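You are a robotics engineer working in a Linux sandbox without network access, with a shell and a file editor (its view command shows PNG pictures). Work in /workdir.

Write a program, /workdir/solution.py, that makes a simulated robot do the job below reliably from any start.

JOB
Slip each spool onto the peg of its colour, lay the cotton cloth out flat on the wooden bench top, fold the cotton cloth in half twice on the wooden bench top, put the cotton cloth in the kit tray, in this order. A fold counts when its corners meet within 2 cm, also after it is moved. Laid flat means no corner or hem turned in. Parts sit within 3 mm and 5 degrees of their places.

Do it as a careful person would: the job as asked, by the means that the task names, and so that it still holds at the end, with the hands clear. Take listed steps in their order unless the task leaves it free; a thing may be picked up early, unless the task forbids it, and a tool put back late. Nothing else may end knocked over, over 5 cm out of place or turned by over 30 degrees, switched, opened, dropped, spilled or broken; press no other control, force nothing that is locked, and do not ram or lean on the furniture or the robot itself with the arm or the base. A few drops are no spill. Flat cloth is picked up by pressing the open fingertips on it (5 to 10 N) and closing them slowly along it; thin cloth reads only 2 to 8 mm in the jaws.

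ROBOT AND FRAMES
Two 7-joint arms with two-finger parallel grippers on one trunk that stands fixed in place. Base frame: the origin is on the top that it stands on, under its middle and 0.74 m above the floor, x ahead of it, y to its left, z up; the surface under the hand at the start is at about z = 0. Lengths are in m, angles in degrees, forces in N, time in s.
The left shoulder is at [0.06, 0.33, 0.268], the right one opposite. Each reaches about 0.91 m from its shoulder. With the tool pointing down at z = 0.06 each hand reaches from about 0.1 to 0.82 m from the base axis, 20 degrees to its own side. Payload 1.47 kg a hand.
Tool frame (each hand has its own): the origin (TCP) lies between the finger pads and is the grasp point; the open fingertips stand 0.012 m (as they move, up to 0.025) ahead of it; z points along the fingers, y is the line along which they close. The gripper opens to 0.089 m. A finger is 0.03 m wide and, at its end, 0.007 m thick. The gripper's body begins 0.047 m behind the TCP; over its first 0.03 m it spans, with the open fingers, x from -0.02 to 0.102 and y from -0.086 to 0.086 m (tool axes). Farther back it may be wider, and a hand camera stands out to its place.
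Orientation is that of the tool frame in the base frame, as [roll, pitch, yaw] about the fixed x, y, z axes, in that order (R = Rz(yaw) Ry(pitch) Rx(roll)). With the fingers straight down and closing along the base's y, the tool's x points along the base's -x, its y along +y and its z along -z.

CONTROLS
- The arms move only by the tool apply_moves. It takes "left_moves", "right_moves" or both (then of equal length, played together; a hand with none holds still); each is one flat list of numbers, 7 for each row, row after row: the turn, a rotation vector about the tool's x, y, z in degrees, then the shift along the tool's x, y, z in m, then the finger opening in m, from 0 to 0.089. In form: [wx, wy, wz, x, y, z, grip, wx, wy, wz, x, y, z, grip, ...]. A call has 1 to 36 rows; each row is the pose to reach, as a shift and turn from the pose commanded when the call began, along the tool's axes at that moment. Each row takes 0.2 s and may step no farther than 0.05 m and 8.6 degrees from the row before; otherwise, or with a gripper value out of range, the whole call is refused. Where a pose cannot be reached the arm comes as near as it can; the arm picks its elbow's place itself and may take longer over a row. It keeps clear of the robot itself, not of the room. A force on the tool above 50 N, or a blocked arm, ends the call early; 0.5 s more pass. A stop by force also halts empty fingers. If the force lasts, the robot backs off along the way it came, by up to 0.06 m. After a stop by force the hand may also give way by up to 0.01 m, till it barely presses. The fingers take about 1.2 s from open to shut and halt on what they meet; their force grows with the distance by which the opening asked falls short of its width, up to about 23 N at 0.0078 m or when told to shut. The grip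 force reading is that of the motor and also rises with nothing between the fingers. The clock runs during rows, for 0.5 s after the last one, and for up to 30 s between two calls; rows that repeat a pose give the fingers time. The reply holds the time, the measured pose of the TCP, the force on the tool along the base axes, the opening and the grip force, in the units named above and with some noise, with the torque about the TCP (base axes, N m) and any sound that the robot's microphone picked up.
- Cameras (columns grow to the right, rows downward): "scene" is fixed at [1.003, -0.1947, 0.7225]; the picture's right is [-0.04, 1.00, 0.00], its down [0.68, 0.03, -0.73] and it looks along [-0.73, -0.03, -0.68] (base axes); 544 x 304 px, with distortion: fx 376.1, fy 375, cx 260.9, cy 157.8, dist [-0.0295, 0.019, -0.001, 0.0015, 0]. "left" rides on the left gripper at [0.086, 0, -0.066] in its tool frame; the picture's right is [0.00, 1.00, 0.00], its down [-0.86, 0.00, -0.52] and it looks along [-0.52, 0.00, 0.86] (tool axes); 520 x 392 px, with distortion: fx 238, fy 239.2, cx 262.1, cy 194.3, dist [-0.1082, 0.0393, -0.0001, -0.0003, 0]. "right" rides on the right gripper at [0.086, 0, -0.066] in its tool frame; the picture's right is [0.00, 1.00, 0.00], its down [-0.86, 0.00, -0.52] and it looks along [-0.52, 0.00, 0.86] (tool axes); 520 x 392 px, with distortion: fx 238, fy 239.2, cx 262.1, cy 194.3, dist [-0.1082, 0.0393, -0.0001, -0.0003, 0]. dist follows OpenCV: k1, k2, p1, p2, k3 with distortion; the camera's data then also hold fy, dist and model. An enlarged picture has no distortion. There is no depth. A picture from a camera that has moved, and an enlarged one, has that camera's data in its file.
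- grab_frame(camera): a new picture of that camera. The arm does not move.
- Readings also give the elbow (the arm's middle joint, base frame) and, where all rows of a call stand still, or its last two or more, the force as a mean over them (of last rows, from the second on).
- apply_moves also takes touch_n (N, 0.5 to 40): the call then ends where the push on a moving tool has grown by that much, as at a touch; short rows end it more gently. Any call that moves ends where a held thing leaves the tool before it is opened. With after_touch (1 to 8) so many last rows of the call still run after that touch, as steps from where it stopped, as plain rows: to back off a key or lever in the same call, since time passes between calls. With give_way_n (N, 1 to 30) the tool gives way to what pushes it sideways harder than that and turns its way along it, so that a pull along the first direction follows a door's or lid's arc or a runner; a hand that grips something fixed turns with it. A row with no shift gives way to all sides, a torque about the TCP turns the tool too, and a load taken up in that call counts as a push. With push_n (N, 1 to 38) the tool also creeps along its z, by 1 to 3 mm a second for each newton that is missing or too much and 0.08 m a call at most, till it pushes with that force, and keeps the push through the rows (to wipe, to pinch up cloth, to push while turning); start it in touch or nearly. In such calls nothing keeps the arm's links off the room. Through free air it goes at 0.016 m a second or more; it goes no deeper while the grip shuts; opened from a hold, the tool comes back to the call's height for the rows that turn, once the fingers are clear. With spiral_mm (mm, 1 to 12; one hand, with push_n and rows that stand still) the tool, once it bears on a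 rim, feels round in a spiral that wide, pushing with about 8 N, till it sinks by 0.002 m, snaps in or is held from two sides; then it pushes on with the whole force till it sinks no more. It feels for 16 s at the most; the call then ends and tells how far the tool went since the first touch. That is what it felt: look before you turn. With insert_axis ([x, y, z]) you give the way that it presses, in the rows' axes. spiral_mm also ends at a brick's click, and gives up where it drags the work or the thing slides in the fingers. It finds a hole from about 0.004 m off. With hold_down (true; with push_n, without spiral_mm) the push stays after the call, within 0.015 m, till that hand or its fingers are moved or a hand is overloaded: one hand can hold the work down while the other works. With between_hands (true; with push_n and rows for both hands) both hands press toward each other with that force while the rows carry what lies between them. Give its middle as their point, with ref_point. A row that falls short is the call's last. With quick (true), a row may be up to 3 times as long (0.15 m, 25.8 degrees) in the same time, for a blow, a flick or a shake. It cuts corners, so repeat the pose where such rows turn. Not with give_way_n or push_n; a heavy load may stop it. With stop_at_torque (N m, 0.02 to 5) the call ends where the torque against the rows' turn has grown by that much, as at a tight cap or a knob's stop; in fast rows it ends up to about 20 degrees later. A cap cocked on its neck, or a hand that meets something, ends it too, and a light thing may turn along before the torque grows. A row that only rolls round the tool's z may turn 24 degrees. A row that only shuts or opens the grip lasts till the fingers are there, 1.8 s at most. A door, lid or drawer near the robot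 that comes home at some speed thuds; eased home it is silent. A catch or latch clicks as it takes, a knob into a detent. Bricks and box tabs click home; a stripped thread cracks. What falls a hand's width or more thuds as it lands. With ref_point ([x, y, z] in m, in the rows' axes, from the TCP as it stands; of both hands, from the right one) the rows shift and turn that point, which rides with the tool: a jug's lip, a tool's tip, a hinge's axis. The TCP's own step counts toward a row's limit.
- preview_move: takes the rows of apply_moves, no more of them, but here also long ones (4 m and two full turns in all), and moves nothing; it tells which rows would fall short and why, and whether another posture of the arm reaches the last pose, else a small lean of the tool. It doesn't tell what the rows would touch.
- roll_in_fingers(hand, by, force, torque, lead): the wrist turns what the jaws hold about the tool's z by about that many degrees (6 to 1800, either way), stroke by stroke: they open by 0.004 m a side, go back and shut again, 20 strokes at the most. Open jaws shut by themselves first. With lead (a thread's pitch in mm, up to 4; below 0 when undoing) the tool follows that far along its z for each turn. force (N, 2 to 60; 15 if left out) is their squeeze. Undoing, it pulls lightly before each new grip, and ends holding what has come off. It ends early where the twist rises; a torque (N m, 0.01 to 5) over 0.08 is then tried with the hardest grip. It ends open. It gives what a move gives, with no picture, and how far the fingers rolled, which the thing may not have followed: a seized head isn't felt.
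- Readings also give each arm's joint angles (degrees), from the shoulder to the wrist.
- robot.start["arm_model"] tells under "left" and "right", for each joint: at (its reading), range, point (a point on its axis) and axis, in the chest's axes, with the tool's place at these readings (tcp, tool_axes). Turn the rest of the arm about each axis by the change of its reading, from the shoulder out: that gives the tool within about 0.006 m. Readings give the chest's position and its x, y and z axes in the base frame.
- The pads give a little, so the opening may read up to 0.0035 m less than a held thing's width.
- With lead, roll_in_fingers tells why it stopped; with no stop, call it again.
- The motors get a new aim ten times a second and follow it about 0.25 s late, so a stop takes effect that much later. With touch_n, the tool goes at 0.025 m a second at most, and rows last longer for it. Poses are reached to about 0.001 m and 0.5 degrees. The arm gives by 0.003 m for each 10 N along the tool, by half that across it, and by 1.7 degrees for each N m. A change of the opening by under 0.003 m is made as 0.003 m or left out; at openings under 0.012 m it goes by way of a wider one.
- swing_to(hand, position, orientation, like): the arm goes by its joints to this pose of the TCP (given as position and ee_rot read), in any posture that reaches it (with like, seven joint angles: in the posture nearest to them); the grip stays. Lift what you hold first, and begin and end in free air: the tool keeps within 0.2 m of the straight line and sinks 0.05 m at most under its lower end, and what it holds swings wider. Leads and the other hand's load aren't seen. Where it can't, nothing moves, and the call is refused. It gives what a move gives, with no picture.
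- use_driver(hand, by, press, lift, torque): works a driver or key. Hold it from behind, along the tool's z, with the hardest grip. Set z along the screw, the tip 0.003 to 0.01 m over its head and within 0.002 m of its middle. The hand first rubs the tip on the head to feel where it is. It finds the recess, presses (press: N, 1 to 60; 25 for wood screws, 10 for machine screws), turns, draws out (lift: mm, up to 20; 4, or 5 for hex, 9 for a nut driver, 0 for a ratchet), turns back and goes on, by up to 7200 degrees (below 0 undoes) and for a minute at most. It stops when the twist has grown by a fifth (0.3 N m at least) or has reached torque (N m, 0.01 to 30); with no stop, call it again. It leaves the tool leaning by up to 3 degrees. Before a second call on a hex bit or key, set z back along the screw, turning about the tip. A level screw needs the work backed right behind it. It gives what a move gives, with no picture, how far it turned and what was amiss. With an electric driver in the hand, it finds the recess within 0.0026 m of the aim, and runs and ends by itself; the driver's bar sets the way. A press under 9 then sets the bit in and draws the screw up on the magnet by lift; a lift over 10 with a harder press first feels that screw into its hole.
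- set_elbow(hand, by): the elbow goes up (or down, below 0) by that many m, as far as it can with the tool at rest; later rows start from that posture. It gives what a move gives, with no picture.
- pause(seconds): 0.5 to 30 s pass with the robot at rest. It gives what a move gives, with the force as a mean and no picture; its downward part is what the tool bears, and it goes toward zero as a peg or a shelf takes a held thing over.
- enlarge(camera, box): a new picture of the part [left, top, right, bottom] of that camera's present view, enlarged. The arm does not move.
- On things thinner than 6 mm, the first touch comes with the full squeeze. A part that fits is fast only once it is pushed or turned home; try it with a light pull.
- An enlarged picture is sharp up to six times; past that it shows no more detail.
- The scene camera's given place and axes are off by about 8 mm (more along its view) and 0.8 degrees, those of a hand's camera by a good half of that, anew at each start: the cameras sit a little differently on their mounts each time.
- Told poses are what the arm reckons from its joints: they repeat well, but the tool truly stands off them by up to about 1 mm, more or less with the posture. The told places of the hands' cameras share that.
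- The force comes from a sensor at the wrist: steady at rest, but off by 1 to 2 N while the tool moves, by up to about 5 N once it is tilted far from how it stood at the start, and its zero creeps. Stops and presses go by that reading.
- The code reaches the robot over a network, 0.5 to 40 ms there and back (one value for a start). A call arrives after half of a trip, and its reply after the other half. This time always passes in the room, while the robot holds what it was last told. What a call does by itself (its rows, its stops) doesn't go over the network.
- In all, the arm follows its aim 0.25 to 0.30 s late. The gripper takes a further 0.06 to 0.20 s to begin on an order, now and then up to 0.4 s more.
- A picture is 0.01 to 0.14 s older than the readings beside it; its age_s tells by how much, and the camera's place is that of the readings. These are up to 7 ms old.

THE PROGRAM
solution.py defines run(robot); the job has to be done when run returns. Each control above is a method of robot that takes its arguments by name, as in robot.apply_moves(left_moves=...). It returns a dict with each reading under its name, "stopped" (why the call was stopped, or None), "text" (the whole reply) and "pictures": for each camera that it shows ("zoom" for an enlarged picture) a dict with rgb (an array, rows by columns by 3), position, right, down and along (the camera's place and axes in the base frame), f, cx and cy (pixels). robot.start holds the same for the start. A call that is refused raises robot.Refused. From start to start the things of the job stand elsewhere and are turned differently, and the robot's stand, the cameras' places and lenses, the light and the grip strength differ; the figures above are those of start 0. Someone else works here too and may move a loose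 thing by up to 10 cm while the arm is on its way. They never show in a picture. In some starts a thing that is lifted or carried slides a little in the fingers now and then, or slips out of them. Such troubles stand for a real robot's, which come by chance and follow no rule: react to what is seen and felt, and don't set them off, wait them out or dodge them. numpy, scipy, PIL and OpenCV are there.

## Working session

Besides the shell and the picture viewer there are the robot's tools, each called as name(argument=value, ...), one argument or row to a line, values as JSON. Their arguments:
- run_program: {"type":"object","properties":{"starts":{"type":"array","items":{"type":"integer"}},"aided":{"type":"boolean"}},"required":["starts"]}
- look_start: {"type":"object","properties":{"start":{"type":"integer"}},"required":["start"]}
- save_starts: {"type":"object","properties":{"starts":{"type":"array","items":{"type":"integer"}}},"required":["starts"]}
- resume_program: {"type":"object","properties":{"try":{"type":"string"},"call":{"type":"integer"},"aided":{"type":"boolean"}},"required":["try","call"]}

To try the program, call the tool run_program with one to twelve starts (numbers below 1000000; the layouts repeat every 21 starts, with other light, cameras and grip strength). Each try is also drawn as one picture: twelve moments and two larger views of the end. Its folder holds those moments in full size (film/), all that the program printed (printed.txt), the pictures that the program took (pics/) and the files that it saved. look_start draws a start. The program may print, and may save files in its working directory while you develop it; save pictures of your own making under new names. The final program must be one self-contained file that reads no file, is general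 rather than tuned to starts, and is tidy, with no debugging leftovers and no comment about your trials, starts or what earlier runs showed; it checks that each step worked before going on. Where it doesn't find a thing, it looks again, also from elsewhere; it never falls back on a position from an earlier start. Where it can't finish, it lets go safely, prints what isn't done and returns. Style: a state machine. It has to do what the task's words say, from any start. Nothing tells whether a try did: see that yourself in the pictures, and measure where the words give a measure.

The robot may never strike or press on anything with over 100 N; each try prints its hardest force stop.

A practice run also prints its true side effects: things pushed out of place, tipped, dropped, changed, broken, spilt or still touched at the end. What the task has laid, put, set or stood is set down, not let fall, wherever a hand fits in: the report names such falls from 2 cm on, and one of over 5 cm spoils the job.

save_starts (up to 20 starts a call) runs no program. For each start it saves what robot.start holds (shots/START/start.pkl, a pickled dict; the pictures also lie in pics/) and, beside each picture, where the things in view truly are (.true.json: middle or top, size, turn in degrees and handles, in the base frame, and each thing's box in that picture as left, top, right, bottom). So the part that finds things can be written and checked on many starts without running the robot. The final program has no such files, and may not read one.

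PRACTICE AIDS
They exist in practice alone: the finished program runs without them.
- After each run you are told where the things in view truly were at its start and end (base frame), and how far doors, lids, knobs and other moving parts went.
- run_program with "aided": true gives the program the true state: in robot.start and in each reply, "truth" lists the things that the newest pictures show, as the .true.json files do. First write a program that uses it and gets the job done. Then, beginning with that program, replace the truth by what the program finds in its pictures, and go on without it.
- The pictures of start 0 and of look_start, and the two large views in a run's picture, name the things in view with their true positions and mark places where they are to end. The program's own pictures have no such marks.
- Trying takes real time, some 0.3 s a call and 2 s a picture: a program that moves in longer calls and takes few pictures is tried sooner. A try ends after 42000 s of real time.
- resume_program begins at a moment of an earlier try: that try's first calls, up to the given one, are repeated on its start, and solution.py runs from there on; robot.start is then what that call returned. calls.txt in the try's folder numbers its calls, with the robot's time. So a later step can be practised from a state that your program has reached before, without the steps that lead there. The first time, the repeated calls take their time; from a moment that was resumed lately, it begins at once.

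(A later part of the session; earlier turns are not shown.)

```bash
cd /workdir; wc -l src/*.py dev/*.py; cat src/a_arms.py
```

```text
   408 src/a_arms.py
   218 src/b_sight.py
   104 src/c_kit.py
   140 src/d_outline.py
   130 src/e_bench.py
    96 src/f_spools.py
   251 src/g_cloth.py
   220 src/h_folds.py
   109 src/i_job.py
     7 dev/dry.py
    24 dev/e1.py
   191 dev/e10.py
   189 dev/e11.py
   185 dev/e12.py
    41 dev/e13.py
   113 dev/e14.py
   123 dev/e15.py
   114 dev/e16.py
   118 dev/e17.py
   125 dev/e18.py
   103 dev/e19.py
    27 dev/e2.py
   135 dev/e20.py
    40 dev/e3.py
    25 dev/e4.py
    70 dev/e5.py
   115 dev/e6.py
   122 dev/e7.py
   156 dev/e8.py
   185 dev/e9.py
    99 dev/fake.py
    36 dev/fake_old.py
    14 dev/geo.py
    10 dev/hang.py
    10 dev/hang1.py
    91 dev/hooks.py
    55 dev/hooks_old.py
    31 dev/kin.py
    13 dev/lay.py
    17 dev/lays.py
   105 dev/lib0.py
   102 dev/lib12.py
    17 dev/mont.py
    11 dev/notch.py
     8 dev/off.py
    10 dev/offs.py
    16 dev/sheet.py
    13 dev/spr.py
    11 dev/sum.py
     8 dev/t1.py
    14 dev/t2.py
    12 dev/t3.py
    17 dev/t4.py
    12 dev/t5.py
    18 dev/t_cal.py
    19 dev/tags.py
    11 dev/top.py
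  1767 dev/try.py
    18 dev/vis.py
    26 dev/why.py
     9 dev/world.py
    15 dev/x.py
    11 dev/zc.py
  6510 total
"""Spools onto their pegs; cloth laid flat, folded twice and put in the kit tray."""
import collections
import contextlib
import copy
import itertools

import cv2
import numpy as np
from scipy import ndimage, optimize
from scipy.spatial.transform import Rotation

HANDS = ('left', 'right')
SIDE = {'left': 1, 'right': -1}
OTHER = {'left': 'right', 'right': 'left'}
OPEN = 0.089
DOWN = np.diag([-1.0, 1.0, -1.0])


# ---------------------------------------------------------------- small geometry

def unit(v):
    v = np.asarray(v, float)
    return v / max(np.linalg.norm(v), 1e-12)


def perp(v):
    return np.array([-v[1], v[0]])


def bearing(v):
    return float(np.degrees(np.arctan2(v[1], v[0])))


def towards(angle):
    return np.array([np.cos(np.radians(angle)), np.sin(np.radians(angle))])


def wrap(angle):
    return (angle + 180.0) % 360.0 - 180.0


def dist(a, b):
    return float(np.linalg.norm(np.asarray(a) - np.asarray(b)))


def turn_between(a, b):
    return float(np.degrees(np.arccos(np.clip((np.trace(a.T @ b) - 1) / 2, -1, 1))))


def tool_axes(yaw, lean_x=0.0, lean_y=0.0):
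    """Fingers down, the hand camera looking towards `yaw`; then the fingers lean towards x and y."""
    lean, turn = Rotation.from_rotvec([[lean_y, -lean_x, 0], [0, 0, yaw]], degrees=True).as_matrix()
    return lean @ turn @ DOWN


def fingertips(pose):
    """From the TCP to the middle between the fingertips, at the height of their lowest edge."""
    rot = tool_axes(*pose[3:6])
    ahead = 0.0245 - 0.0125 * np.clip((pose[6] - 0.035) / 0.054, 0, 1) ** 1.6
    return ahead * rot[:, 2] - [0, 0, 0.012 * abs(rot[2, 0]) + (pose[6] / 2 + 0.006) * abs(rot[2, 1])]


class Trouble(Exception):
    """A step did not go as planned; the state machine looks again and decides anew."""


# ---------------------------------------------------------------- the arms

class Arm:
    """Kinematics of one arm, and its shape as a set of balls."""
    RADII = np.array([.065, .065, .07, .055, .055, .055, .065, .06, .05, .05, .05, .055, .05, .06,
                      .048, .028, .04, .04, .036, .036, .034, .025, .022, .028, .028, .018, .018])
    HAND = slice(14, None)

    def __init__(self, hand, model, chest):
        self.hand = hand
        self.at = np.array(model['at'])
        self.low, self.high = np.array(model['range']).T
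        self.axis = np.array([unit(a) for a in model['axis']])
        self.point = np.array(model['point']) + chest
        self.tcp = np.array(model['tcp']) + chest
        self.tool = Rotation.from_matrix(np.array(model['tool_axes']).T).as_matrix()
        self.base = self.point[0, :2]

    def forward(self, q):
        turns = Rotation.from_rotvec(self.axis * (q - self.at)[:, None], degrees=True).as_matrix()
        rot, shift, points, axes = np.eye(3), np.zeros(3), [], []
        for turn, axis, point in zip(turns, self.axis, self.point):
            points.append(rot @ point + shift)
            axes.append(rot @ axis)
            shift = shift + rot @ (point - turn @ point)
            rot = rot @ turn
        return np.array(points), np.array(axes), rot @ self.tcp + shift, rot @ self.tool

    def inverse(self, q, position, rot, steps=12, spare=4):
        """The joints that reach the pose with the least motion from q, or None."""
        q = np.array(q, float)
        for _ in range(steps):
            points, axes, here, now = self.forward(q)
            error = np.r_[position - here, 0.3 * Rotation.from_matrix(rot @ now.T).as_rotvec()]
            if np.linalg.norm(error) < 5e-4:
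                return q if np.all((q > self.low + spare) & (q < self.high - spare)) else None
            jac = np.vstack([np.cross(axes, position - points).T, 0.3 * axes.T])
            step = np.degrees(jac.T @ np.linalg.solve(jac @ jac.T + 1e-5 * np.eye(6), error))
            q += step * min(1.0, 20 / np.abs(step).max())
        return None

    def balls(self, q, grip):
        points, axes, tcp, rot = self.forward(q)
        shoulder, upper, elbow, wrist = points[0], points[2], points[3], points[4]
        bend = wrist + axes[4] * ((elbow - wrist) @ axes[4])
        top = tcp + rot[:, 2] * ((wrist - tcp) @ rot[:, 2])
        links = [shoulder * [1, 1, 0.2], shoulder * [1, 1, 0.6], shoulder,
                 0.67 * shoulder + 0.33 * upper, 0.33 * shoulder + 0.67 * upper, upper, elbow, bend,
                 0.75 * bend + 0.25 * wrist, 0.5 * (bend + wrist), 0.25 * bend + 0.75 * wrist, wrist, top,
                 elbow + 0.09 * SIDE[self.hand] * axes[3]]
        half = grip / 2
        hand = np.array([[0, 0, -.19], [0, .04 * SIDE[self.hand], -.165], [0, .018, -.135], [0, -.018, -.135],
                         [0, .022, -.085], [0, -.022, -.085], [-.028, 0, -.11], [.093, 0, -.073], [.06, 0, -.1],
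                         [0, half + .018, -.04], [0, -half - .018, -.04], [0, half, .005], [0, -half, .005]])
        return np.vstack([links, tcp + hand @ rot.T])

    def azimuth(self, position):
        return bearing(position[:2] - self.base)

    def ease(self, pose, recline):
        """Leans the tool so that the arm is not stretched out, nor its upper part reclined by more than this."""
        pose = pose.copy()
        for _ in range(30):
            along = tool_axes(*pose[3:6])[:, 2]
            top = pose[:3] - 0.247 * along - self.point[0]
            out = unit(top[:2])
            wrist = np.array([np.linalg.norm(top[:2]), top[2]]) - 0.076 * unit([-along[2], along[:2] @ out])
            span = np.linalg.norm(wrist)
            opening = np.arccos(np.clip((span ** 2 - 0.0347) / (0.5954 * span), -1, 1))
            back = np.degrees(np.arctan2(wrist[1], wrist[0]) + opening) - 79.8
            if span > 0.632:
                pose[4:6] += 2 * out
            elif back > recline or span < 0.146:
                pose[4:6] -= 2 * out
            else:
                break
        return pose


class Rig:
    """Moves the two arms through waypoints, after playing each path through on the arm model.

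    A pose is [x, y, z, yaw, lean_x, lean_y, opening]. A waypoint is a dict of what changes:
    p (place), tip (place of the fingertips), z, by (shift), yaw, lean, grip; rows and step slow it down; ease lets the tool lean.
    """
    REAR_LIMIT = -0.175
    RACK_FRONT = 0.08
    ELBOW_SWAY = 0.14
    SWING_HEIGHT = 0.16
    POLE = np.array([[0.0, 0.0, z, r] for z, r in [(.04, .06), (.1, .06)] + [(z, .03) for z in np.arange(.15, .9, .04)]])

    def __init__(self, robot):
        self.robot = robot
        self.now = robot.start
        chest = np.array(self.now['chest position'])
        self.arm = {h: Arm(h, self.now['arm_model'][h], chest) for h in HANDS}
        self.grip = {h: min(self.width(h), OPEN) for h in HANDS}
        self.right_edge = -0.47

    def call(self, control, **arguments):
        try:
            reply = getattr(self.robot, control)(**arguments)
        except self.robot.Refused as refusal:
            raise Trouble(f'{control} was refused: {refusal}')
        if 'left_position' in reply:
            self.now = reply
        return reply

    def position(self, hand):
        return np.array(self.now[hand + '_position'], float)

    def axes(self, hand):
        return Rotation.from_euler('xyz', self.now[hand + '_ee_rot'], degrees=True).as_matrix()

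    def joints(self, hand):
        return np.array(self.now[hand + '_joint angles'], float)

    def force(self, hand):
        return np.array(self.now[hand + '_force'], float)

    def width(self, hand):
        return self.now[hand + '_width']

    def squeeze(self, hand):
        return self.now[hand + '_gripper_force']

    def pose(self, hand):
        rot = self.axes(hand)
        lean = unit(rot[:2, 2]) * np.degrees(np.arccos(np.clip(-rot[2, 2], -1, 1)))
        upright = DOWN @ tool_axes(0, *lean).T @ rot @ DOWN
        return np.array([*self.position(hand), bearing(upright[:, 0]), *lean, self.grip[hand]])

    def state(self):
        return {h: (self.pose(h), self.joints(h)) for h in HANDS}

    def _next_pose(self, hand, pose, way, recline):
        arm, goal = self.arm[hand], pose.copy()
        goal[:3] = np.add(way.get('p', way.get('tip', goal[:3])), way.get('by', 0.0))
        goal[2] = way.get('z', goal[2])
        goal[4:6] = way.get('lean', goal[4:6])
        goal[6] = way.get('grip', goal[6])
        goal[3] += wrap(way.get('yaw', goal[3]) - goal[3])
        for _ in range(2 if 'tip' in way else 1):
            if 'tip' in way:
                goal[:3] = np.array(way['tip']) - fingertips(goal)
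            if way.get('ease'):
                goal = arm.ease(goal, recline)
        if 'tip' in way:
            goal[:3] = np.array(way['tip']) - fingertips(goal)
        return goal

    def pose_at(self, hand, way, recline=29):
        """The pose at a waypoint, whatever the pose before it."""
        return self._next_pose(hand, np.r_[self.pose(hand)[:4], 0, 0, self.grip[hand]], way, recline)

    def gap(self, balls):
        """How far the arms are from each other, from the pole, from the wall and rack behind them and from swaying out."""
        radii = Arm.RADII
        gaps = [(np.linalg.norm(balls['left'][:, None] - balls['right'], axis=2) - radii[:, None] - radii).min()]
        beside = np.maximum(balls['right'][:, :2] - [self.RACK_FRONT, self.right_edge - 0.015], 0)
        gaps.append((np.linalg.norm(beside, axis=1) - radii).min())
        for own in balls.values():
            gaps.append((own[:, 0] - radii).min() - self.REAR_LIMIT)
            gaps.append(self.ELBOW_SWAY - abs((own[5, :2] - own[2, :2]) @ perp(unit(own[11, :2] - own[2, :2]))))
            gaps.append((np.linalg.norm(own[:, None] - self.POLE[:, :3], axis=2) - radii[:, None] - self.POLE[:, 3]).min())
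            gaps.append((np.linalg.norm(own[Arm.HAND, None] - own[:3], axis=2) - radii[Arm.HAND, None] - radii[:3]).min() + 0.015)
        return min(gaps)

    def plan(self, ways, state=None, margin=1.0):
        """Rows for the hands and the state after them, or None if the path cannot be followed safely.

        Paths are chosen with a full margin, so that small errors in the state do not bar them later.
        """
        ways = {h: [w] if isinstance(w, dict) else w for h, w in ways.items()}
        eased = any(way.get('ease') for own in ways.values() for way in own)
        for recline in (29, 21, 12) if eased else (29,):
            planned = self._play(ways, dict(state or self.state()), recline, margin)
            if planned:
                return planned
        return None

    def _play(self, ways, state, recline, margin, step=0.047, turn=7.7):
        balls = {h: self.arm[h].balls(state[h][1], state[h][0][6]) for h in HANDS}
        least = min(0.0, self.gap(balls) - 0.004) - 0.006 * (1 - margin)
        rows = {h: [] for h in ways}
        for index in range(max(map(len, ways.values()))):
            legs, count = {}, 1
            for hand, own in ways.items():
                way = own[index] if index < len(own) else {}
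                pose = state[hand][0]
                change = self._next_pose(hand, pose, way, recline) - pose
                swept = 10 * turn_between(*(tool_axes(*(pose + t * change)[3:6]) for t in (0.45, 0.55)))
                count = max(count, way.get('rows', 1), int(np.ceil(swept / turn)),
                            int(np.ceil(np.linalg.norm(change[:3]) / way.get('step', step))))
                legs[hand] = pose, change
            for k in range(1, count + 1):
                for hand, (pose, change) in legs.items():
                    row = pose + change * k / count
                    rows[hand].append(row)
                    if k % 2 == 0 or k == count:
                        q = self.arm[hand].inverse(state[hand][1], row[:3], tool_axes(*row[3:6]), spare=4 * margin)
                        if q is None:
                            return None
                        state[hand] = row, q
                        balls[hand] = self.arm[hand].balls(q, row[6])
                if (k % 2 == 0 or k == count) and self.gap(balls) < least:
                    return None
        return rows, state

    def can(self, *stages, state=None):
        """The state after these stages of waypoints, or None."""
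        state = state or self.state()
        for ways in stages:
            planned = self.plan(ways, state)
            if planned is None:
                return None
            state = planned[1]
        return state

    def move(self, ways, **options):
        """Follows the waypoints. Returns why the motion was stopped, or None."""
        planned = self.plan(ways) or self.plan(ways, margin=0.0)
        if planned is None:
            raise Trouble('no safe path')
        rows = planned[0]
        for first in range(0, len(next(iter(rows.values()))), 36):
            moves = {}
            for hand, own in rows.items():
                rot, here, flat = self.axes(hand), self.position(hand), []
                for row in own[first:first + 36]:
                    flat += [*Rotation.from_matrix(rot.T @ tool_axes(*row[3:6])).as_rotvec(degrees=True),
                             *(rot.T @ (row[:3] - here)), np.clip(row[6], 0, OPEN)]
                moves[hand + '_moves'] = [round(float(x), 5) for x in flat]
            stopped = self.call('apply_moves', **moves, **options)['stopped']
            for hand in rows:
                asked = moves[hand + '_moves'][-1]
                self.grip[hand] = min(self.width(hand), OPEN) if stopped and asked > 0.01 else asked
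            if stopped:
                return stopped
            if 'push_n' not in options:
                for hand, own in rows.items():
                    if dist(self.position(hand), own[first:first + 36][-1][:3]) > 0.015:
                        return 'the arm fell short'
        return None

    def go(self, ways, **options):
        stopped = self.move(ways, **options)
        if stopped:
            raise Trouble(stopped)

    def posture(self, hand, pose):
        """Joints for the pose with the elbow up, or None."""
        azimuth = self.arm[hand].azimuth(pose)
        seed = [-SIDE[hand] * azimuth, -15, 0, 125, 0, 65, SIDE[hand] * wrap(pose[3] - azimuth - 180)]
        return self.arm[hand].inverse(seed, pose[:3], tool_axes(*pose[3:6]), steps=25)

    def gap_in(self, state):
        return self.gap({h: self.arm[h].balls(q, pose[6]) for h, (pose, q) in state.items()})

    def stance(self, ways):
        """The state with the hands at these waypoints and the elbows up, or None if that is not safe."""
        for recline in (29, 21, 12) if any(way.get('ease') for way in ways.values()) else (29,):
            state = self.state()
            for hand, way in ways.items():
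                pose = self.pose_at(hand, way, recline)
                state[hand] = pose, self.posture(hand, pose)
            if all(q is not None for _, q in state.values()) and self.gap_in(state) >= 0:
                return state
        return None

    def _swung(self, swings, state):
        """The state after these swings, given as (hand, pose, joints), or None if one of them is not safe."""
        state = dict(state)
        least = min(0.0, self.gap_in(state) - 0.004)
        for hand, pose, last in swings:
            first = state[hand][1]
            for share in np.linspace(0.1, 1, 10):
                state[hand] = pose, first + share * (last - first)
                if self.gap_in(state) < least:
                    return None
        return state

    def swing(self, hand, pose, q):
        orientation = Rotation.from_matrix(tool_axes(*pose[3:6])).as_euler('xyz', degrees=True)
        reply = self.call('swing_to', hand=hand, position=pose[:3].tolist(), orientation=orientation.tolist(), like=q.tolist())
        if reply['stopped']:
            raise Trouble(reply['stopped'])

    def _lifts(self, hands, z):
        """Stages that take those of the hands up that are lower than z, and the state after them."""
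        stages, state = [], self.state()
        for hand in hands:
            if state[hand][0][2] < z - 0.01:
                outward = 0.04 * towards(self.arm[hand].azimuth(state[hand][0]))
                for more in ({}, dict(lean=(0, 0)), dict(by=[*-outward, 0]), dict(by=[*outward, 0])):
                    stage = {hand: dict(z=z, ease=True, **more)}
                    after = self.can(stage, state=state)
                    if after:
                        stages, state = stages + [stage], after
                        break
        return stages, state

    def rise(self, hands, z):
        for stage in self._lifts(hands, z)[0]:
            self.go(stage)

    def reach(self, ways, *stages):
        """Takes empty hands through free air to these waypoints, elbows up, if the stages can follow. Returns whether it did."""
        goal = self.stance(ways)
        if not goal or not self.can(*stages, state=goal):
            return False
        final = {h: dict(p=goal[h][0][:3], yaw=goal[h][0][3], lean=goal[h][0][4:6], grip=goal[h][0][6]) for h in ways}
        after = self.can(final)
        if not (after and all(np.abs(after[h][1] - goal[h][1]).max() < 14 for h in ways) and self.can(*stages, state=after)):
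            route = self._route(final, stages)
            if route is None:
                return False
            self.rise(final, self.SWING_HEIGHT)
            for swing in route:
                self.swing(*swing)
        final = {h: way for h, way in final.items() if dist(self.position(h), way['p']) > 0.003 or abs(self.grip[h] - way['grip']) > 0.002
                 or turn_between(self.axes(h), tool_axes(way['yaw'], *way['lean'])) > 2}
        if final:
            self.go(final)
        return True

    def _route(self, final, stages):
        """Swings that end near these waypoints, if need be by way of a roomy pose in front of the arm, or None."""
        state = self._lifts(final, self.SWING_HEIGHT)[1]
        roomy = {h: np.array([0.52, 0.33 * SIDE[h], 0.28, 180, 0, 0, self.grip[h]]) for h in final}
        for back in (0.0, 0.06, -0.06):
            near = self.stance({h: dict(way, by=[*(-back * towards(self.arm[h].azimuth(way['p']))), 0], z=max(way['p'][2], self.SWING_HEIGHT),
                                        ease=way['p'][2] < self.SWING_HEIGHT) for h, way in final.items()})
            if not near or not self.can(final, *stages, state=near):
                continue
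            moving = [h for h in final if np.abs(state[h][1] - near[h][1]).max() > 3]
            for count, order in itertools.product(range(len(moving) + 1), itertools.permutations(moving)):
                for detour in itertools.permutations(moving, count):
                    route = [(h, roomy[h], self.posture(h, roomy[h])) for h in detour] + [(h, *near[h]) for h in order]
                    if self._swung(route, state):
                        return route
        return None
```

```bash
cd /workdir; cat src/g_cloth.py src/h_folds.py src/i_job.py
```

```text
# ---------------------------------------------------------------- handling the cloth

def abreast(middle, heading, span, z, yaws, lean=(0, 0), splay=None, **more):
    """Waypoints for both hands, `span` apart along `heading` (from right to left); yaws count from that heading."""
    across = towards(heading)
    return {h: dict(p=[*(middle + SIDE[h] * across * span / 2), z], yaw=heading + yaws[h],
                    lean=np.array(lean) - SIDE[h] * (splay[h] if splay else 0) * across, **more) for h in HANDS}


def in_turn(*steps):
    return {hand: [step[hand] for step in steps] for hand in steps[0]}


def both(*ways):
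    return {hand: list(ways) for hand in HANDS}


def at_height(way, z, **more):
    return dict(way, tip=[*way['tip'][:2], z], **more)


def leftwards(heading):
    """The heading square to this one that points to the left arm's side."""
    return wrap(heading + 90 if abs(wrap(heading)) <= 90 else heading - 90)


class Fingers:
    """Pinching cloth up from the bench, and letting go of it."""
    JAWS = 0.05
    ONE_LAYER = 0.0014

    def __init__(self, rig, place):
        self.rig, self.place = rig, place

    def grips(self, hand, spot, closing, jaws=JAWS):
        """The ways to stand the open fingers on this spot, closing along this heading, each with its cost."""
        found, azimuth = [], self.rig.arm[hand].azimuth(spot)
        for yaw, lean in itertools.product((closing + 90, closing - 90), (0, 12, -12, 24, -24)):
            way = dict(tip=[*(spot + 0.008 * np.sign(lean) * towards(yaw)), 0.008], yaw=yaw, lean=lean * towards(yaw), grip=jaws)
            pose = self.rig.pose_at(hand, way)
            if self.rig.posture(hand, pose) is not None:
                found.append((abs(lean) / 12 + abs(wrap(yaw - azimuth - 180)) / 200, way))
        return sorted(found, key=lambda grip: grip[0])

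    def stances(self, grips):
        """The safe ways to use one of these grips for each hand at once, the cheapest for each set of yaws."""
        found = {}
        for picks in sorted(itertools.product(*grips.values()), key=lambda picks: sum(cost for cost, _ in picks)):
            ways = {hand: way for hand, (_, way) in zip(grips, picks)}
            yaws = tuple(way['yaw'] for way in ways.values())
            state = yaws not in found and self.rig.stance(self.hover(ways))
            if state and self.rig.can(self.descent(ways), state=state):
                found[yaws] = ways
        return list(found.values())

    @staticmethod
    def hover(ways):
        return {hand: at_height(way, 0.075, ease=True) for hand, way in ways.items()}

    @staticmethod
    def descent(ways):
        return {hand: [at_height(way, 0.022), way] for hand, way in ways.items()}

    def pinch(self, ways, deeper):
        """From above these waypoints, pinches the cloth up. A hand that stays empty tries again, shifted by `deeper`."""
        rig = self.rig
        for attempt in range(3):
            rig.go(self.descent(ways))
            rig.move({h: [dict(rows=5), dict(grip=0.0)] for h in ways}, push_n=7)
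            if any(rig.width(h) > 0.018 for h in ways):
                rig.move({h: [dict(rows=2, grip=rig.width(h) * (rig.width(h) > 0.018)), dict(grip=0.0)] for h in ways}, push_n=7)
            rig.move({h: dict(by=[0, 0, 0.014], grip=0.0, rows=2) for h in ways})
            ways = {h: dict(way, tip=np.add(way['tip'], [*deeper[h], 0]), grip=way['grip'] + 0.006)
                    for h, way in ways.items() if rig.width(h) < self.ONE_LAYER}
            if not ways:
                return
            rig.move({h: [dict(grip=way['grip']), at_height(way, 0.03)] for h, way in ways.items()})
        raise Trouble('the fingers did not get hold of the cloth')

    def check_hold(self, hands=HANDS):
        if any(self.rig.width(hand) < 0.001 for hand in hands):
            raise Trouble('the cloth slipped out of the fingers')

    def let_go(self, towards_place):
        """Lowers whatever cloth is still held onto the bench, opens the fingers and lifts the hands off."""
        rig = self.rig
        shut = [hand for hand in HANDS if rig.grip[hand] < 0.004]
        if shut:
            middle = np.mean([rig.position(hand) for hand in shut], axis=0)
            for share in (1, 0.5, 0) if middle[2] > 0.12 else ():
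                ways = {h: [dict(by=[*(share * (towards_place - middle[:2])), 0], ease=True), dict(z=0.08, ease=True)] for h in shut}
                if rig.can(ways):
                    rig.move(ways)
                    break
            ways = {h: dict(z=0.034, step=0.005, ease=True) for h in shut}
            if rig.can(ways):
                rig.move(ways, touch_n=5)
            rig.move({hand: dict(grip=0.03, rows=2) for hand in shut})
        rig.rise(HANDS, 0.12)


class Spreading:
    """Lays the cloth flat: hangs it from the two corners of a hem, draws it onto the bench and smooths those corners out."""
    TAUT = 0.327

    def __init__(self, rig, place, fingers):
        self.rig, self.place, self.fingers = rig, place, fingers
        self.lead = None

    def stations(self, heading):
        def cost(centres, turned):
            t, across = towards(turned), towards(leftwards(turned))
            strain = sum(weight * self.place.strain(hand, centres + s * t + SIDE[hand] * across * self.TAUT / 2)
                         for hand in HANDS for s, weight in ((-0.215, 0.5), (-0.147, 1), (0.147, 1)))
            return strain + 0.001 * abs(turned - heading) + 0.1 * np.linalg.norm(centres - [0.41, -0.07], axis=1)

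        return self.place.stations(-0.205, 0.18, 0.18, heading + np.array([0, -8, 8, -15, 15, -25, 25]), cost)

    def home(self):
        stations = self.stations(0)
        if not stations:
            raise Trouble('no room for the cloth on the bench')
        return stations[0][0]

    @staticmethod
    def spot(corner, first):
        """Where to pinch the first or second corner of a hem, and the heading from there out over the hem."""
        bisector, turn = bearing(corner.inward + corner.onward), 45 if first else -45
        inset = 0.014 if corner.clean > 0.4 else 0.022
        return corner.place + inset * towards(bisector - turn) + (Fingers.JAWS / 2 + 0.005) * towards(bisector + turn), bisector + turn + 180

    def spread(self, cloth):
        """Lays the cloth by its likeliest hem; if both hands cannot get at that, draws one corner nearer."""
        def worth(hem):
            outward = -perp(unit(hem[2].place - hem[1].place))
            return hem[0] - (0 if self.lead is None else 0.2 * outward @ self.lead)

        hems = sorted(cloth.hems(), key=worth, reverse=True)
        for hem in hems[:3]:
            if worth(hem) > worth(hems[0]) - 0.5 and self.lay_by(*hem[1:]):
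                return True
        home, pulls = self.home(), []
        if hems:
            ends = self.share_out(*hems[0][1:])[1]
            for hand in sorted(HANDS, key=lambda h: -self.awkward(h, ends[h][0].place)):
                pulls.append((*ends[hand], home + [-0.04, 0.14 * SIDE[hand]]))
        pulls += [(corner, True, home) for corner in sorted(cloth.corners(), key=lambda corner: -corner.clean)]
        if not any(self.draw(*pull) for pull in pulls):
            raise Trouble('no corner of the cloth is in reach')
        return False

    def awkward(self, hand, place):
        return self.place.strain(hand, place, 0.26, 0.6) + self.place.strain(OTHER[hand], place, 0.28, np.inf)

    @staticmethod
    def share_out(a, b):
        """The heading to lay the cloth in so that this hem leads, and the corner for each hand."""
        if b.place[1] > a.place[1]:
            return 0, dict(left=(b, False), right=(a, True))
        return 180, dict(left=(a, True), right=(b, False))

    def lay_by(self, a, b):
        rig, fingers = self.rig, self.fingers
        base_heading, ends = self.share_out(a, b)
        spots = {hand: self.spot(*ends[hand]) for hand in HANDS}
        span = np.clip(dist(spots['left'][0], spots['right'][0]), 0.19, 0.29)
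        stances = fingers.stances({hand: fingers.grips(hand, *spots[hand]) for hand in HANDS})
        for (centre, heading), ways in itertools.product(self.stations(base_heading)[:10], stances):
            across, t = leftwards(heading), towards(heading)
            yaws = {h: ways[h]['yaw'] + heading - spots[h][1] - across for h in HANDS}
            hang = in_turn({h: dict(z=0.1, grip=0.0, ease=True) for h in HANDS}, abreast(centre - 0.06 * t, across, span, 0.375, yaws, ease=True))
            stretch = {'left': dict(by=[*((0.345 - span) * towards(across)), 0], ease=True)}
            off = both(dict(grip=0.02, by=[*(0.008 * t), 0.002], rows=2), dict(by=[0, 0, 0.04]), dict(z=0.11, lean=(0, 0), ease=True))
            if rig.reach(fingers.hover(ways), fingers.descent(ways), hang, stretch, self.lay_path(centre, heading, yaws, self.TAUT), off):
                break
        else:
            return False
        fingers.pinch(ways, {h: 0.005 * unit(corner.inward + corner.onward) for h, (corner, _) in ends.items()})
        rig.go(hang)
        for force in (1.2, 2.5):
            fingers.check_hold()
            if span < 0.3:
                rig.move({'left': dict(by=[*((0.345 - span) * towards(across)), 0], ease=True)}, touch_n=force)
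                span = dist(rig.position('left'), rig.position('right'))
        rig.go(self.lay_path(centre, heading, yaws, span - 0.003))
        rig.move(off)
        self.place.cloth_at, self.lead = centre, t
        return True

    @staticmethod
    def lay_path(centre, heading, yaws, span):
        def at(s, z, lean, **more):
            return abreast(centre + s * towards(heading), leftwards(heading), span, z, yaws, lean * towards(heading), ease=True, **more)

        return in_turn(at(-0.215, 0.365, 0, step=0.025), at(-0.215, 0.365, 0, rows=6), at(-0.195, 0.335, 0, step=0.02),
                       at(-0.145, 0.305, 0, step=0.025), at(0.1, 0.075, 22, step=0.035), at(0.1, 0.028, 22, step=0.02))

    def draw(self, corner, first, target):
        """Draws a corner towards the target with one hand."""
        rig, fingers = self.rig, self.fingers
        inward = unit(corner.inward + corner.onward)
        spots = [self.spot(corner, first), self.spot(corner, not first), (corner.place + 0.03 * inward, bearing(inward) + 90)]
        t = unit(target - corner.place)
        end = corner.place + t * np.clip(0.6 * dist(target, corner.place), 0.1, 0.28)
        turn = np.clip(wrap(bearing(t) - bearing(-inward)), -50, 50)
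        options = [(cost + 0.5 * rank, hand, way) for rank, spot in enumerate(spots) for hand in HANDS for cost, way in fingers.grips(hand, *spot)]
        for (_, hand, way), share in itertools.product(sorted(options, key=lambda option: option[0]), (1, 0)):
            yaw = way['yaw'] + share * turn
            path = {hand: [dict(z=0.07, grip=0.0, step=0.02, ease=True),
                           dict(p=[*(end - 0.04 * t), 0.07], yaw=yaw, lean=(0, 0), step=0.025, ease=True),
                           dict(p=[*end, 0.031], step=0.02, ease=True)]}
            if self.place.alone(hand, fingers.hover({hand: way})[hand], fingers.descent({hand: way}), path):
                fingers.pinch({hand: way}, {hand: 0.005 * inward})
                rig.go(path)
                rig.move({hand: [dict(grip=0.025, rows=2), dict(z=0.11, ease=True)]})
                self.place.cloth_at, self.lead = (self.place.cloth_at + end) / 2, None
                return True
        return False

    def smooth(self, cloth):
        """Slides the leading corners to where they belong. Returns False if the cloth does not lie well enough for that."""
        rig, frame = self.rig, cloth.frame()
        if frame is None:
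            return False
        corners, gaps = frame
        order = np.argsort(corners @ self.lead)
        rear = dict(zip(('right', 'left'), sorted(corners[order[:2]], key=lambda corner: corner[1])))
        across = unit(rear['left'] - rear['right'])
        t = unit(sum(way * np.sign(way @ self.lead) for way in (perp(across), cloth.stripes(cloth.centre, 0.15)[0])))
        ideal = {h: rear[h] + SIZE * t for h in HANDS}
        real = {h: cloth.outline[np.linalg.norm(cloth.outline - ideal[h], axis=1).argmin()] for h in HANDS}
        if gaps[order[:2]].max() > 0.012 or dist(*rear.values()) < 0.335 or max(dist(real[h], ideal[h]) for h in HANDS) > 0.085:
            return False
        starts = {h: real[h] - 0.013 * t - 0.016 * SIDE[h] * across for h in HANDS}
        slides = {h: ideal[h] - real[h] + 0.005 * t + 0.004 * SIDE[h] * across for h in HANDS}
        slide = {h: [dict(rows=4), dict(by=[*slides[h], 0], step=0.008, rows=3)] for h in HANDS}
        off = both(dict(by=[0, 0, 0.02]), dict(z=0.11, ease=True))
        for turns in itertools.product((0, 180, 90, -90), repeat=2):
            ways = {}
            for h, turn in zip(HANDS, turns):
                yaw = bearing(-t * np.sign(t[0])) + turn
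                leans = [rig.arm[h].ease(np.array([*spot, 0.03, yaw, 0, 0, 0]), 21)[4:6] for spot in (starts[h], starts[h] + slides[h])]
                ways[h] = dict(tip=[*starts[h], 0.007], yaw=yaw, lean=max(leans, key=np.linalg.norm), grip=0.006, step=0.03)
            if rig.reach(Fingers.hover(ways), Fingers.descent(ways), slide, off):
                rig.go(Fingers.descent(ways))
                rig.move(slide, push_n=4)
                rig.move(off)
                return True
        return False


def square_to(lead, heading):
    """Of the two headings square to `lead`, the one nearer to `heading`."""
    return heading + wrap(2 * (lead + 90 - heading)) / 2


class Folding:
    """Folds the cloth by pinching it up along its middle line and drawing the hanging halves onto the bench, crease first.

    For the second fold the hands stand back to back: the left one near the first crease, the right one near the open hems.
    A profile lists the distance still to go, the height and the share of the final lean.
    """
    FIRST = [(0.235, 0.195, 0), (0.145, 0.168, 0), (0.085, 0.125, 0.3), (0.015, 0.048, 1), (0, 0.028, 1)]
    SECOND = [(0.285, 0.195, 0), (0.15, 0.156, 0), (0.1, 0.132, 0.15), (0.045, 0.085, 0.6), (0.015, 0.051, 1), (0, 0.031, 1)]
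    FROM_HEMS = dict(left=0.137, right=0.024)
    SPLAY = dict(left=11, right=3)
    BACK_TO_BACK = dict(left=180, right=0)
    ALL_LAYERS = (0.0028, 0.009)

    def __init__(self, rig, place, fingers):
        self.rig, self.place, self.fingers = rig, place, fingers
        self.lead = self.across = self.crest = self.closed_corner = None

    @staticmethod
    def lay_path(middle, heading, span, yaws, end, lead, profile, lean, splay=None):
        """One stage that lifts the cloth and turns it square to `lead`, and one that lays it down."""
        t, turned = towards(lead), square_to(lead, heading)
        start, top = end - profile[0][0] * t, profile[0][1] + 0.015
        carry = [abreast(middle + (start - middle) * share ** 2, heading + (turned - heading) * share, span, top, yaws,
< truncated lines 282-298 >
...IRST, lean)
            off = both(dict(grip=0.02), dict(by=[*(0.035 * t), 0.008], rows=3), dict(z=0.12, lean=(0, 0), ease=True))
            if rig.reach(fingers.hover(ways), fingers.descent(ways), carry, lay, off):
                break
        else:
            raise Trouble('no way to make the first fold')
        self.crest = stripe_crest(cloth.view, middle, across)
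        fingers.pinch(ways, {h: -0.004 * SIDE[h] * across for h in HANDS})
        rig.go(carry)
        fingers.check_hold()
        rig.go(lay)
        rig.move(off)
        self.place.cloth_at, self.lead, self.across = centre, t, towards(square_to(lead, heading))

    def first_stations(self, heading):
        """Places and headings for the halved cloth from which the second fold can be made, even if it lies a little off."""
        def cost(centres, lead):
            t, across = towards(lead), towards(square_to(lead, heading))
            strain = sum(self.place.strain(h, centres + s * t + SIDE[h] * 0.16 * across, 0.27) for h in HANDS for s in (-0.147, 0.089))
            return strain + sum(self.place.strain(h, centres, 0.46, 0.6) for h in HANDS) + 0.002 * abs(lead - 68)

        def workable(centre, lead):
            ways = self.astride(centre - towards(lead) * (SIZE / 4 + 0.01), lead - 4)
            state = self.rig.stance(self.hover(ways))
            return state and any(self.rig.can(*stages, state=state) for _, stages in self.second_plans(ways, state))

        stations = self.place.stations(-0.165, 0.1, 0.185, range(44, 117, 8), cost)
        return (station for station in stations if workable(*station))

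    def astride(self, hem, heading):
        """Waypoints for the open fingers on the line that runs from this point of the open hems to the crease."""
        return {h: dict(tip=[*(hem + self.FROM_HEMS[h] * towards(heading)), 0.006], yaw=heading + self.BACK_TO_BACK[h],
                        lean=-SIDE[h] * self.SPLAY[h] * towards(heading), grip=OPEN) for h in HANDS}

    @staticmethod
    def hover(ways):
        return {h: dict(way, tip=[*(way['tip'][:2] - 0.015 * towards(way['yaw'])), 0.075], lean=way['lean'] + 2 * towards(way['yaw']))
                for h, way in ways.items()}

    def second_stages(self, ways, centre, lead, lean):
        """The stages of the second fold: down, lift, lay, off."""
        left, right = (np.array(ways[h]['tip'][:2]) - 0.0245 * np.radians(ways[h]['lean']) for h in HANDS)
        heading = bearing(left - right)
        across = towards(square_to(lead, heading))
        carry, lay = self.lay_path((left + right) / 2, heading, dist(left, right) - 0.001, self.BACK_TO_BACK,
                                   centre + 0.08 * towards(lead) - 0.009 * across, lead, self.SECOND, lean, self.SPLAY)
        off = {h: [dict(grip=0.028), dict(by=-0.04 * tool_axes(0, *lay[h][-1]['lean'])[:, 2], rows=3),
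                   dict(by=[*(0.02 * SIDE[h] * across), 0], z=0.12, lean=-SIDE[h] * self.SPLAY[h] * across)] for h in HANDS}
        return Fingers.descent(ways), carry, lay, off

    def second_plans(self, ways, state):
        """Places, headings and leans with which to lay the packet, each with its stages."""
        def cost(centres, lead):
            start, end = centres - 0.205 * towards(lead), centres + 0.08 * towards(lead)
            strain = sum(self.place.strain(h, start, 0.42, 0.7) + self.place.strain(h, end, 0.36, 0.68) for h in HANDS)
            return strain + 0.002 * min(abs(lead - 177), abs(lead + 10) + 20) + 0.05 * np.linalg.norm(centres - self.place.tray.bay, axis=1)

        if self.rig.can(Fingers.descent(ways), both(dict(z=0.21)), state=state):
            stations = self.place.stations(-0.2, 0.1, 0.1, [*range(161, 202, 8), -20, -10], cost)
            for lean, (centre, lead) in itertools.product((10, 0), stations[:14]):
                yield (centre, lead, lean), self.second_stages(ways, centre, lead, lean)

    def second(self, corners):
        """Folds the halved cloth along its middle stripe."""
        rig = self.rig
        middles = sorted((corners + np.roll(corners, 1, axis=0)) / 2, key=lambda middle: middle @ self.lead)
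        axis = unit(middles[-1] - middles[0])
        across = perp(axis) * np.sign(perp(axis) @ self.across)
        ways = self.astride(middles[0], bearing(axis))
        state = rig.stance(self.hover(ways))
        plan = state and next((plan for plan, stages in self.second_plans(ways, state) if rig.reach(self.hover(ways), *stages)), None)
        if not plan:
            raise Trouble('no way to make the second fold')
        for hand, way in ways.items():
            spot = way['tip'][:2] + 0.01 * towards(way['yaw'])
            crest = stripe_crest(self.place.eyes.close(hand, spot, 0.05), spot, across)
            way['tip'] = np.add(way['tip'], [*(across * wrap((crest - self.crest) * 360 / STRIPE_PITCH) * STRIPE_PITCH / 360), 0])
        _, carry, lay, off = self.second_stages(ways, *plan)
        self.gather(ways)
        rig.go(carry)
        self.fingers.check_hold()
        rig.go(lay)
        self.place.cloth_at, self.lead = plan[0], towards(plan[1])
        self.closed_corner = unit(self.lead + unit(rig.position('left') - rig.position('right'))[:2])
        rig.move(off)

    def gather(self, ways):
        """Pinches both layers up: a wide stroke starts a wrinkle in the lower one, a narrow one raises it."""
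        rig = self.rig

        def at(z, grip):
            return {h: at_height(way, z, grip=grip) for h, way in ways.items()}

        rig.go(in_turn(at(0.024, OPEN), at(0.012, OPEN), at(0.006, OPEN)))
        rig.move(both(dict(rows=6), dict(grip=0.067)), push_n=7)
        rig.move(in_turn(at(0.022, 0.085), at(0.026, 0.04), at(0.026, 0.04), at(0.014, 0.04), at(0.006, 0.04)))
        rig.move(both(dict(rows=6), dict(grip=0.018)), push_n=7)
        rig.move({h: [dict(z=0.0045 - fingertips(np.r_[rig.pose(h)[:6], 0.0])[2], rows=2), dict(grip=0.0)] for h in HANDS})
        rig.move(both(dict(by=[0, 0, 0.012], grip=0.0, rows=2)))
        if not all(self.ALL_LAYERS[0] <= rig.width(h) <= self.ALL_LAYERS[1] for h in HANDS):
            rig.move(in_turn(at(0.008, 0.0), at(0.006, 0.02)))
            rig.move(both(dict(rows=3), dict(grip=0.07, rows=8)), push_n=7)
            raise Trouble('the fingers did not get both layers')


class Stowing:
    """Takes the folded cloth by its standing crease, near the closed corner, and draws it into the tray."""
    TRAIL, REACH = 0.16, 0.095

    def __init__(self, rig, place, fingers):
        self.rig, self.place, self.fingers = rig, place, fingers

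    def trail(self, points, heading):
        """The hand's places along this path with the heading of the cloth that trails it, and the sharpest angle of pull."""
        track, sharpest = [], 0.0
            count = 1 + int(dist(a, b) / 0.03)
            sharpest = max(sharpest, abs(wrap(bearing(b - a) - heading)))
            for k in range(1, count + 1):
                heading += np.degrees(np.sin(np.radians(bearing(b - a) - heading)) * dist(a, b) / count / self.TRAIL)
                track.append([*(a + (b - a) * k / count), heading])
        return np.array(track), sharpest

    def tracks(self, start, heading):
        """Tracks that leave the cloth in the middle of the large compartment, the best first, each with the height to draw it at."""
        tray, found = self.place.tray, []
        for approach, leg in itertools.product(range(-180, 180, 15), (0.12, 0.2)):
            final = approach
            for _ in range(4):
                goal = tray.bay + self.REACH * towards(final)
                track, sharpest = self.trail([start, goal - leg * towards(approach), goal], heading)
                final = track[-1, 2]
            middles = track[:, :2] - self.REACH * towards(track[:, 2]).T
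            pegs = np.linalg.norm(middles[:, None] - list(tray.pegs.values()), axis=2).min()
            askew = abs((final - bearing(tray.along)) % 90 - 45)
            overhang = max(middles[:, 0].max() + 0.1 - self.place.front, 0)
            strain = self.place.strain('left', track[:, :2], 0.22, np.inf).max()
            if sharpest < 100:
                cost = (askew / 20) ** 2 + (sharpest / 60) ** 2 + 0.05 * len(track) + 15 * max(0.13 - pegs, 0) + 20 * (overhang + strain)
                found.append((cost, track, 0.1 if pegs < 0.1 else 0.072))
        return [option[1:] for option in sorted(found, key=lambda option: option[0])]

    def stow(self, cloth, corners, closed_corner):
        """Returns the direction in which the closed corner then points."""
        rig = self.rig
        k = int(np.argmax(corners @ closed_corner))
        run = cloth.stripes(cloth.centre, 0.06)[0]
        crease, other = sorted((unit(corners[(k + step) % 4] - corners[k]) for step in (1, -1)), key=lambda edge: -abs(edge @ run))
        out = -perp(crease) * np.sign(perp(crease) @ other)
        heading, start = bearing(out - crease), corners[k] + 0.04 * crease - 0.008 * out
        slant = 0.45 * wrap(bearing(out) - heading)
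        for (track, z), hand, flip in itertools.product(self.tracks(start, heading)[:14], HANDS, (0, 180)):
            grip = dict(p=[*start, 0.031], yaw=bearing(crease) + flip, lean=-10 * out + 3 * crease, grip=0.04)
            back = -tool_axes(grip['yaw'], *grip['lean'])[:, 2]
            descent = {hand: [dict(grip, by=0.03 * back), dict(grip, step=0.015)]}
            path = [dict(z=0.072, grip=0.0, step=0.02)]
            path += [dict(p=[x, y, z], yaw=grip['yaw'] + now - heading, lean=-22 * towards(now + slant), ease=True) for x, y, now in track]
            path[-2]['p'][2] = 0.065
            path[-1] = dict(path[-1], tip=[*(track[-1, :2] - 0.01 * towards(track[-1, 2])), 0.012], step=0.015)
            del path[-1]['p']
            off = {hand: [dict(grip=0.03, rows=2), dict(by=[0, 0, 0.03], rows=2), dict(z=0.14, lean=(0, 0), ease=True)]}
            if self.place.alone(hand, dict(grip, by=0.08 * back), descent, {hand: path}, off):
                break
        else:
            raise Trouble('no way to draw the cloth into the tray')
        rig.go(descent)
        rig.move({hand: [dict(rows=1), dict(grip=0.0, z=0.029, rows=4), dict(rows=2)]})
        rig.move({hand: dict(by=[0, 0, 0.015], grip=0.0, rows=2)})
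        if rig.width(hand) < 0.003:
            raise Trouble('the fingers did not get hold of the crease')
        rig.go({hand: path})
        rig.move(off)
        self.place.cloth_at = self.place.tray.bay
        return towards(track[-1, 2])


# ---------------------------------------------------------------- the state machine

class Job:
    """Each state is a method that does one step and returns the name of the next state."""
    LIMITS = dict(survey=3, mount_spools=8, inspect=40, spread=9, smooth=9, fold_once=4, fold_twice=7, stow=4, finish=2)

    def __init__(self, robot):
        self.rig = Rig(robot)
        self.place = Workplace(self.rig)
        self.fingers = Fingers(self.rig, self.place)
        self.spreading, self.folding, self.stowing = (part(self.rig, self.place, self.fingers) for part in (Spreading, Folding, Stowing))
        self.visits = collections.Counter()
        self.cloth = self.corners = None
        self.folds, self.smooths_left, self.failures = 0, 0, 0
        self.done = dict.fromkeys(('spools on their pegs', 'cloth folded twice', 'cloth in the tray'), False)

    def survey(self):
        self.place.survey(aside=0.03 * (self.visits['survey'] - 1))
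        return 'mount_spools'

    def mount_spools(self):
        self.place.see_tray()
        tray = self.place.tray
        self.done['spools on their pegs'] = len(tray.filled) == len(tray.pegs)
        if self.done['spools on their pegs']:
            return 'inspect'
        if not tray.loose:
            raise Trouble('a spool is missing')
        spools = Spools(self.rig, self.place)
        while tray.loose:
            spools.mount(tray.loose.pop(0))
        return 'mount_spools'

    def inspect(self):
        """Looks at the cloth, checks the step before and picks the next one."""
        lead = self.folding.lead if self.folds else self.spreading.lead
        self.cloth = self.place.see_cloth((0.25, 0.24, 0.17)[self.folds], None if lead is None else bearing(lead))
        shape = [((0.341, 0.38), (0.341, 0.38), 0.009), ((0.16, 0.195), (0.335, 0.38), 0.016), ((0.14, 0.21), (0.14, 0.21), 0.035)][self.folds]
        self.corners = self.cloth.rectangle(*shape)
        if self.corners is None or self.failures >= 3:
            if self.folds:
                self.folds, self.spreading.lead = 0, self.folding.lead
            self.done['cloth folded twice'] = False
            return 'smooth' if self.smooths_left else 'spread'
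        self.smooths_left = 0
        if self.folds < 2:
            return ('fold_once', 'fold_twice')[self.folds]
        self.done['cloth folded twice'] = True
        self.done['cloth in the tray'] = self.place.tray.distance(self.cloth.outline).max() == 0
        return 'finish' if self.done['cloth in the tray'] else 'stow'

    def spread(self):
        self.failures = 0
        self.smooths_left = 2 if self.spreading.spread(self.cloth) else 0
        return 'inspect'

    def smooth(self):
        self.smooths_left -= 1
        if self.spreading.smooth(self.cloth):
            return 'inspect'
        self.smooths_left = 0
        return 'spread'

    def fold_once(self):
        self.folding.first(self.cloth, self.corners)
        self.folds, self.failures = 1, 0
        return 'inspect'

    def fold_twice(self):
        self.folding.second(self.corners)
        self.folds, self.failures = 2, 0
        return 'inspect'

    def stow(self):
        self.folding.closed_corner = self.stowing.stow(self.cloth, self.corners, self.folding.closed_corner)
        return 'inspect'

    def finish(self):
        self.rig.reach({hand: self.place.parked(hand) for hand in HANDS})
        return None

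    def recover(self, state):
        """Lets go of what is held, and returns the state to go on with."""
        self.failures += 1
        with contextlib.suppress(Trouble):
            if state in ('survey', 'mount_spools'):
                self.failures = 0
                self.rig.rise(HANDS, 0.13)
            else:
                self.fingers.let_go(self.spreading.home())
        return state if state in ('survey', 'mount_spools', 'finish') else 'inspect'

    def run(self):
        state = 'survey'
        while state and self.visits[state] < self.LIMITS[state]:
            self.visits[state] += 1
            try:
                state = getattr(self, state)()
            except Trouble as trouble:
                print(f'{state}: {trouble}')
                state = self.recover(state)
        missing = [part for part, done in self.done.items() if not done]
        print('Not done: ' + ', '.join(missing) if missing else 'The job is done.')


def run(robot):
    Job(robot).run()
```

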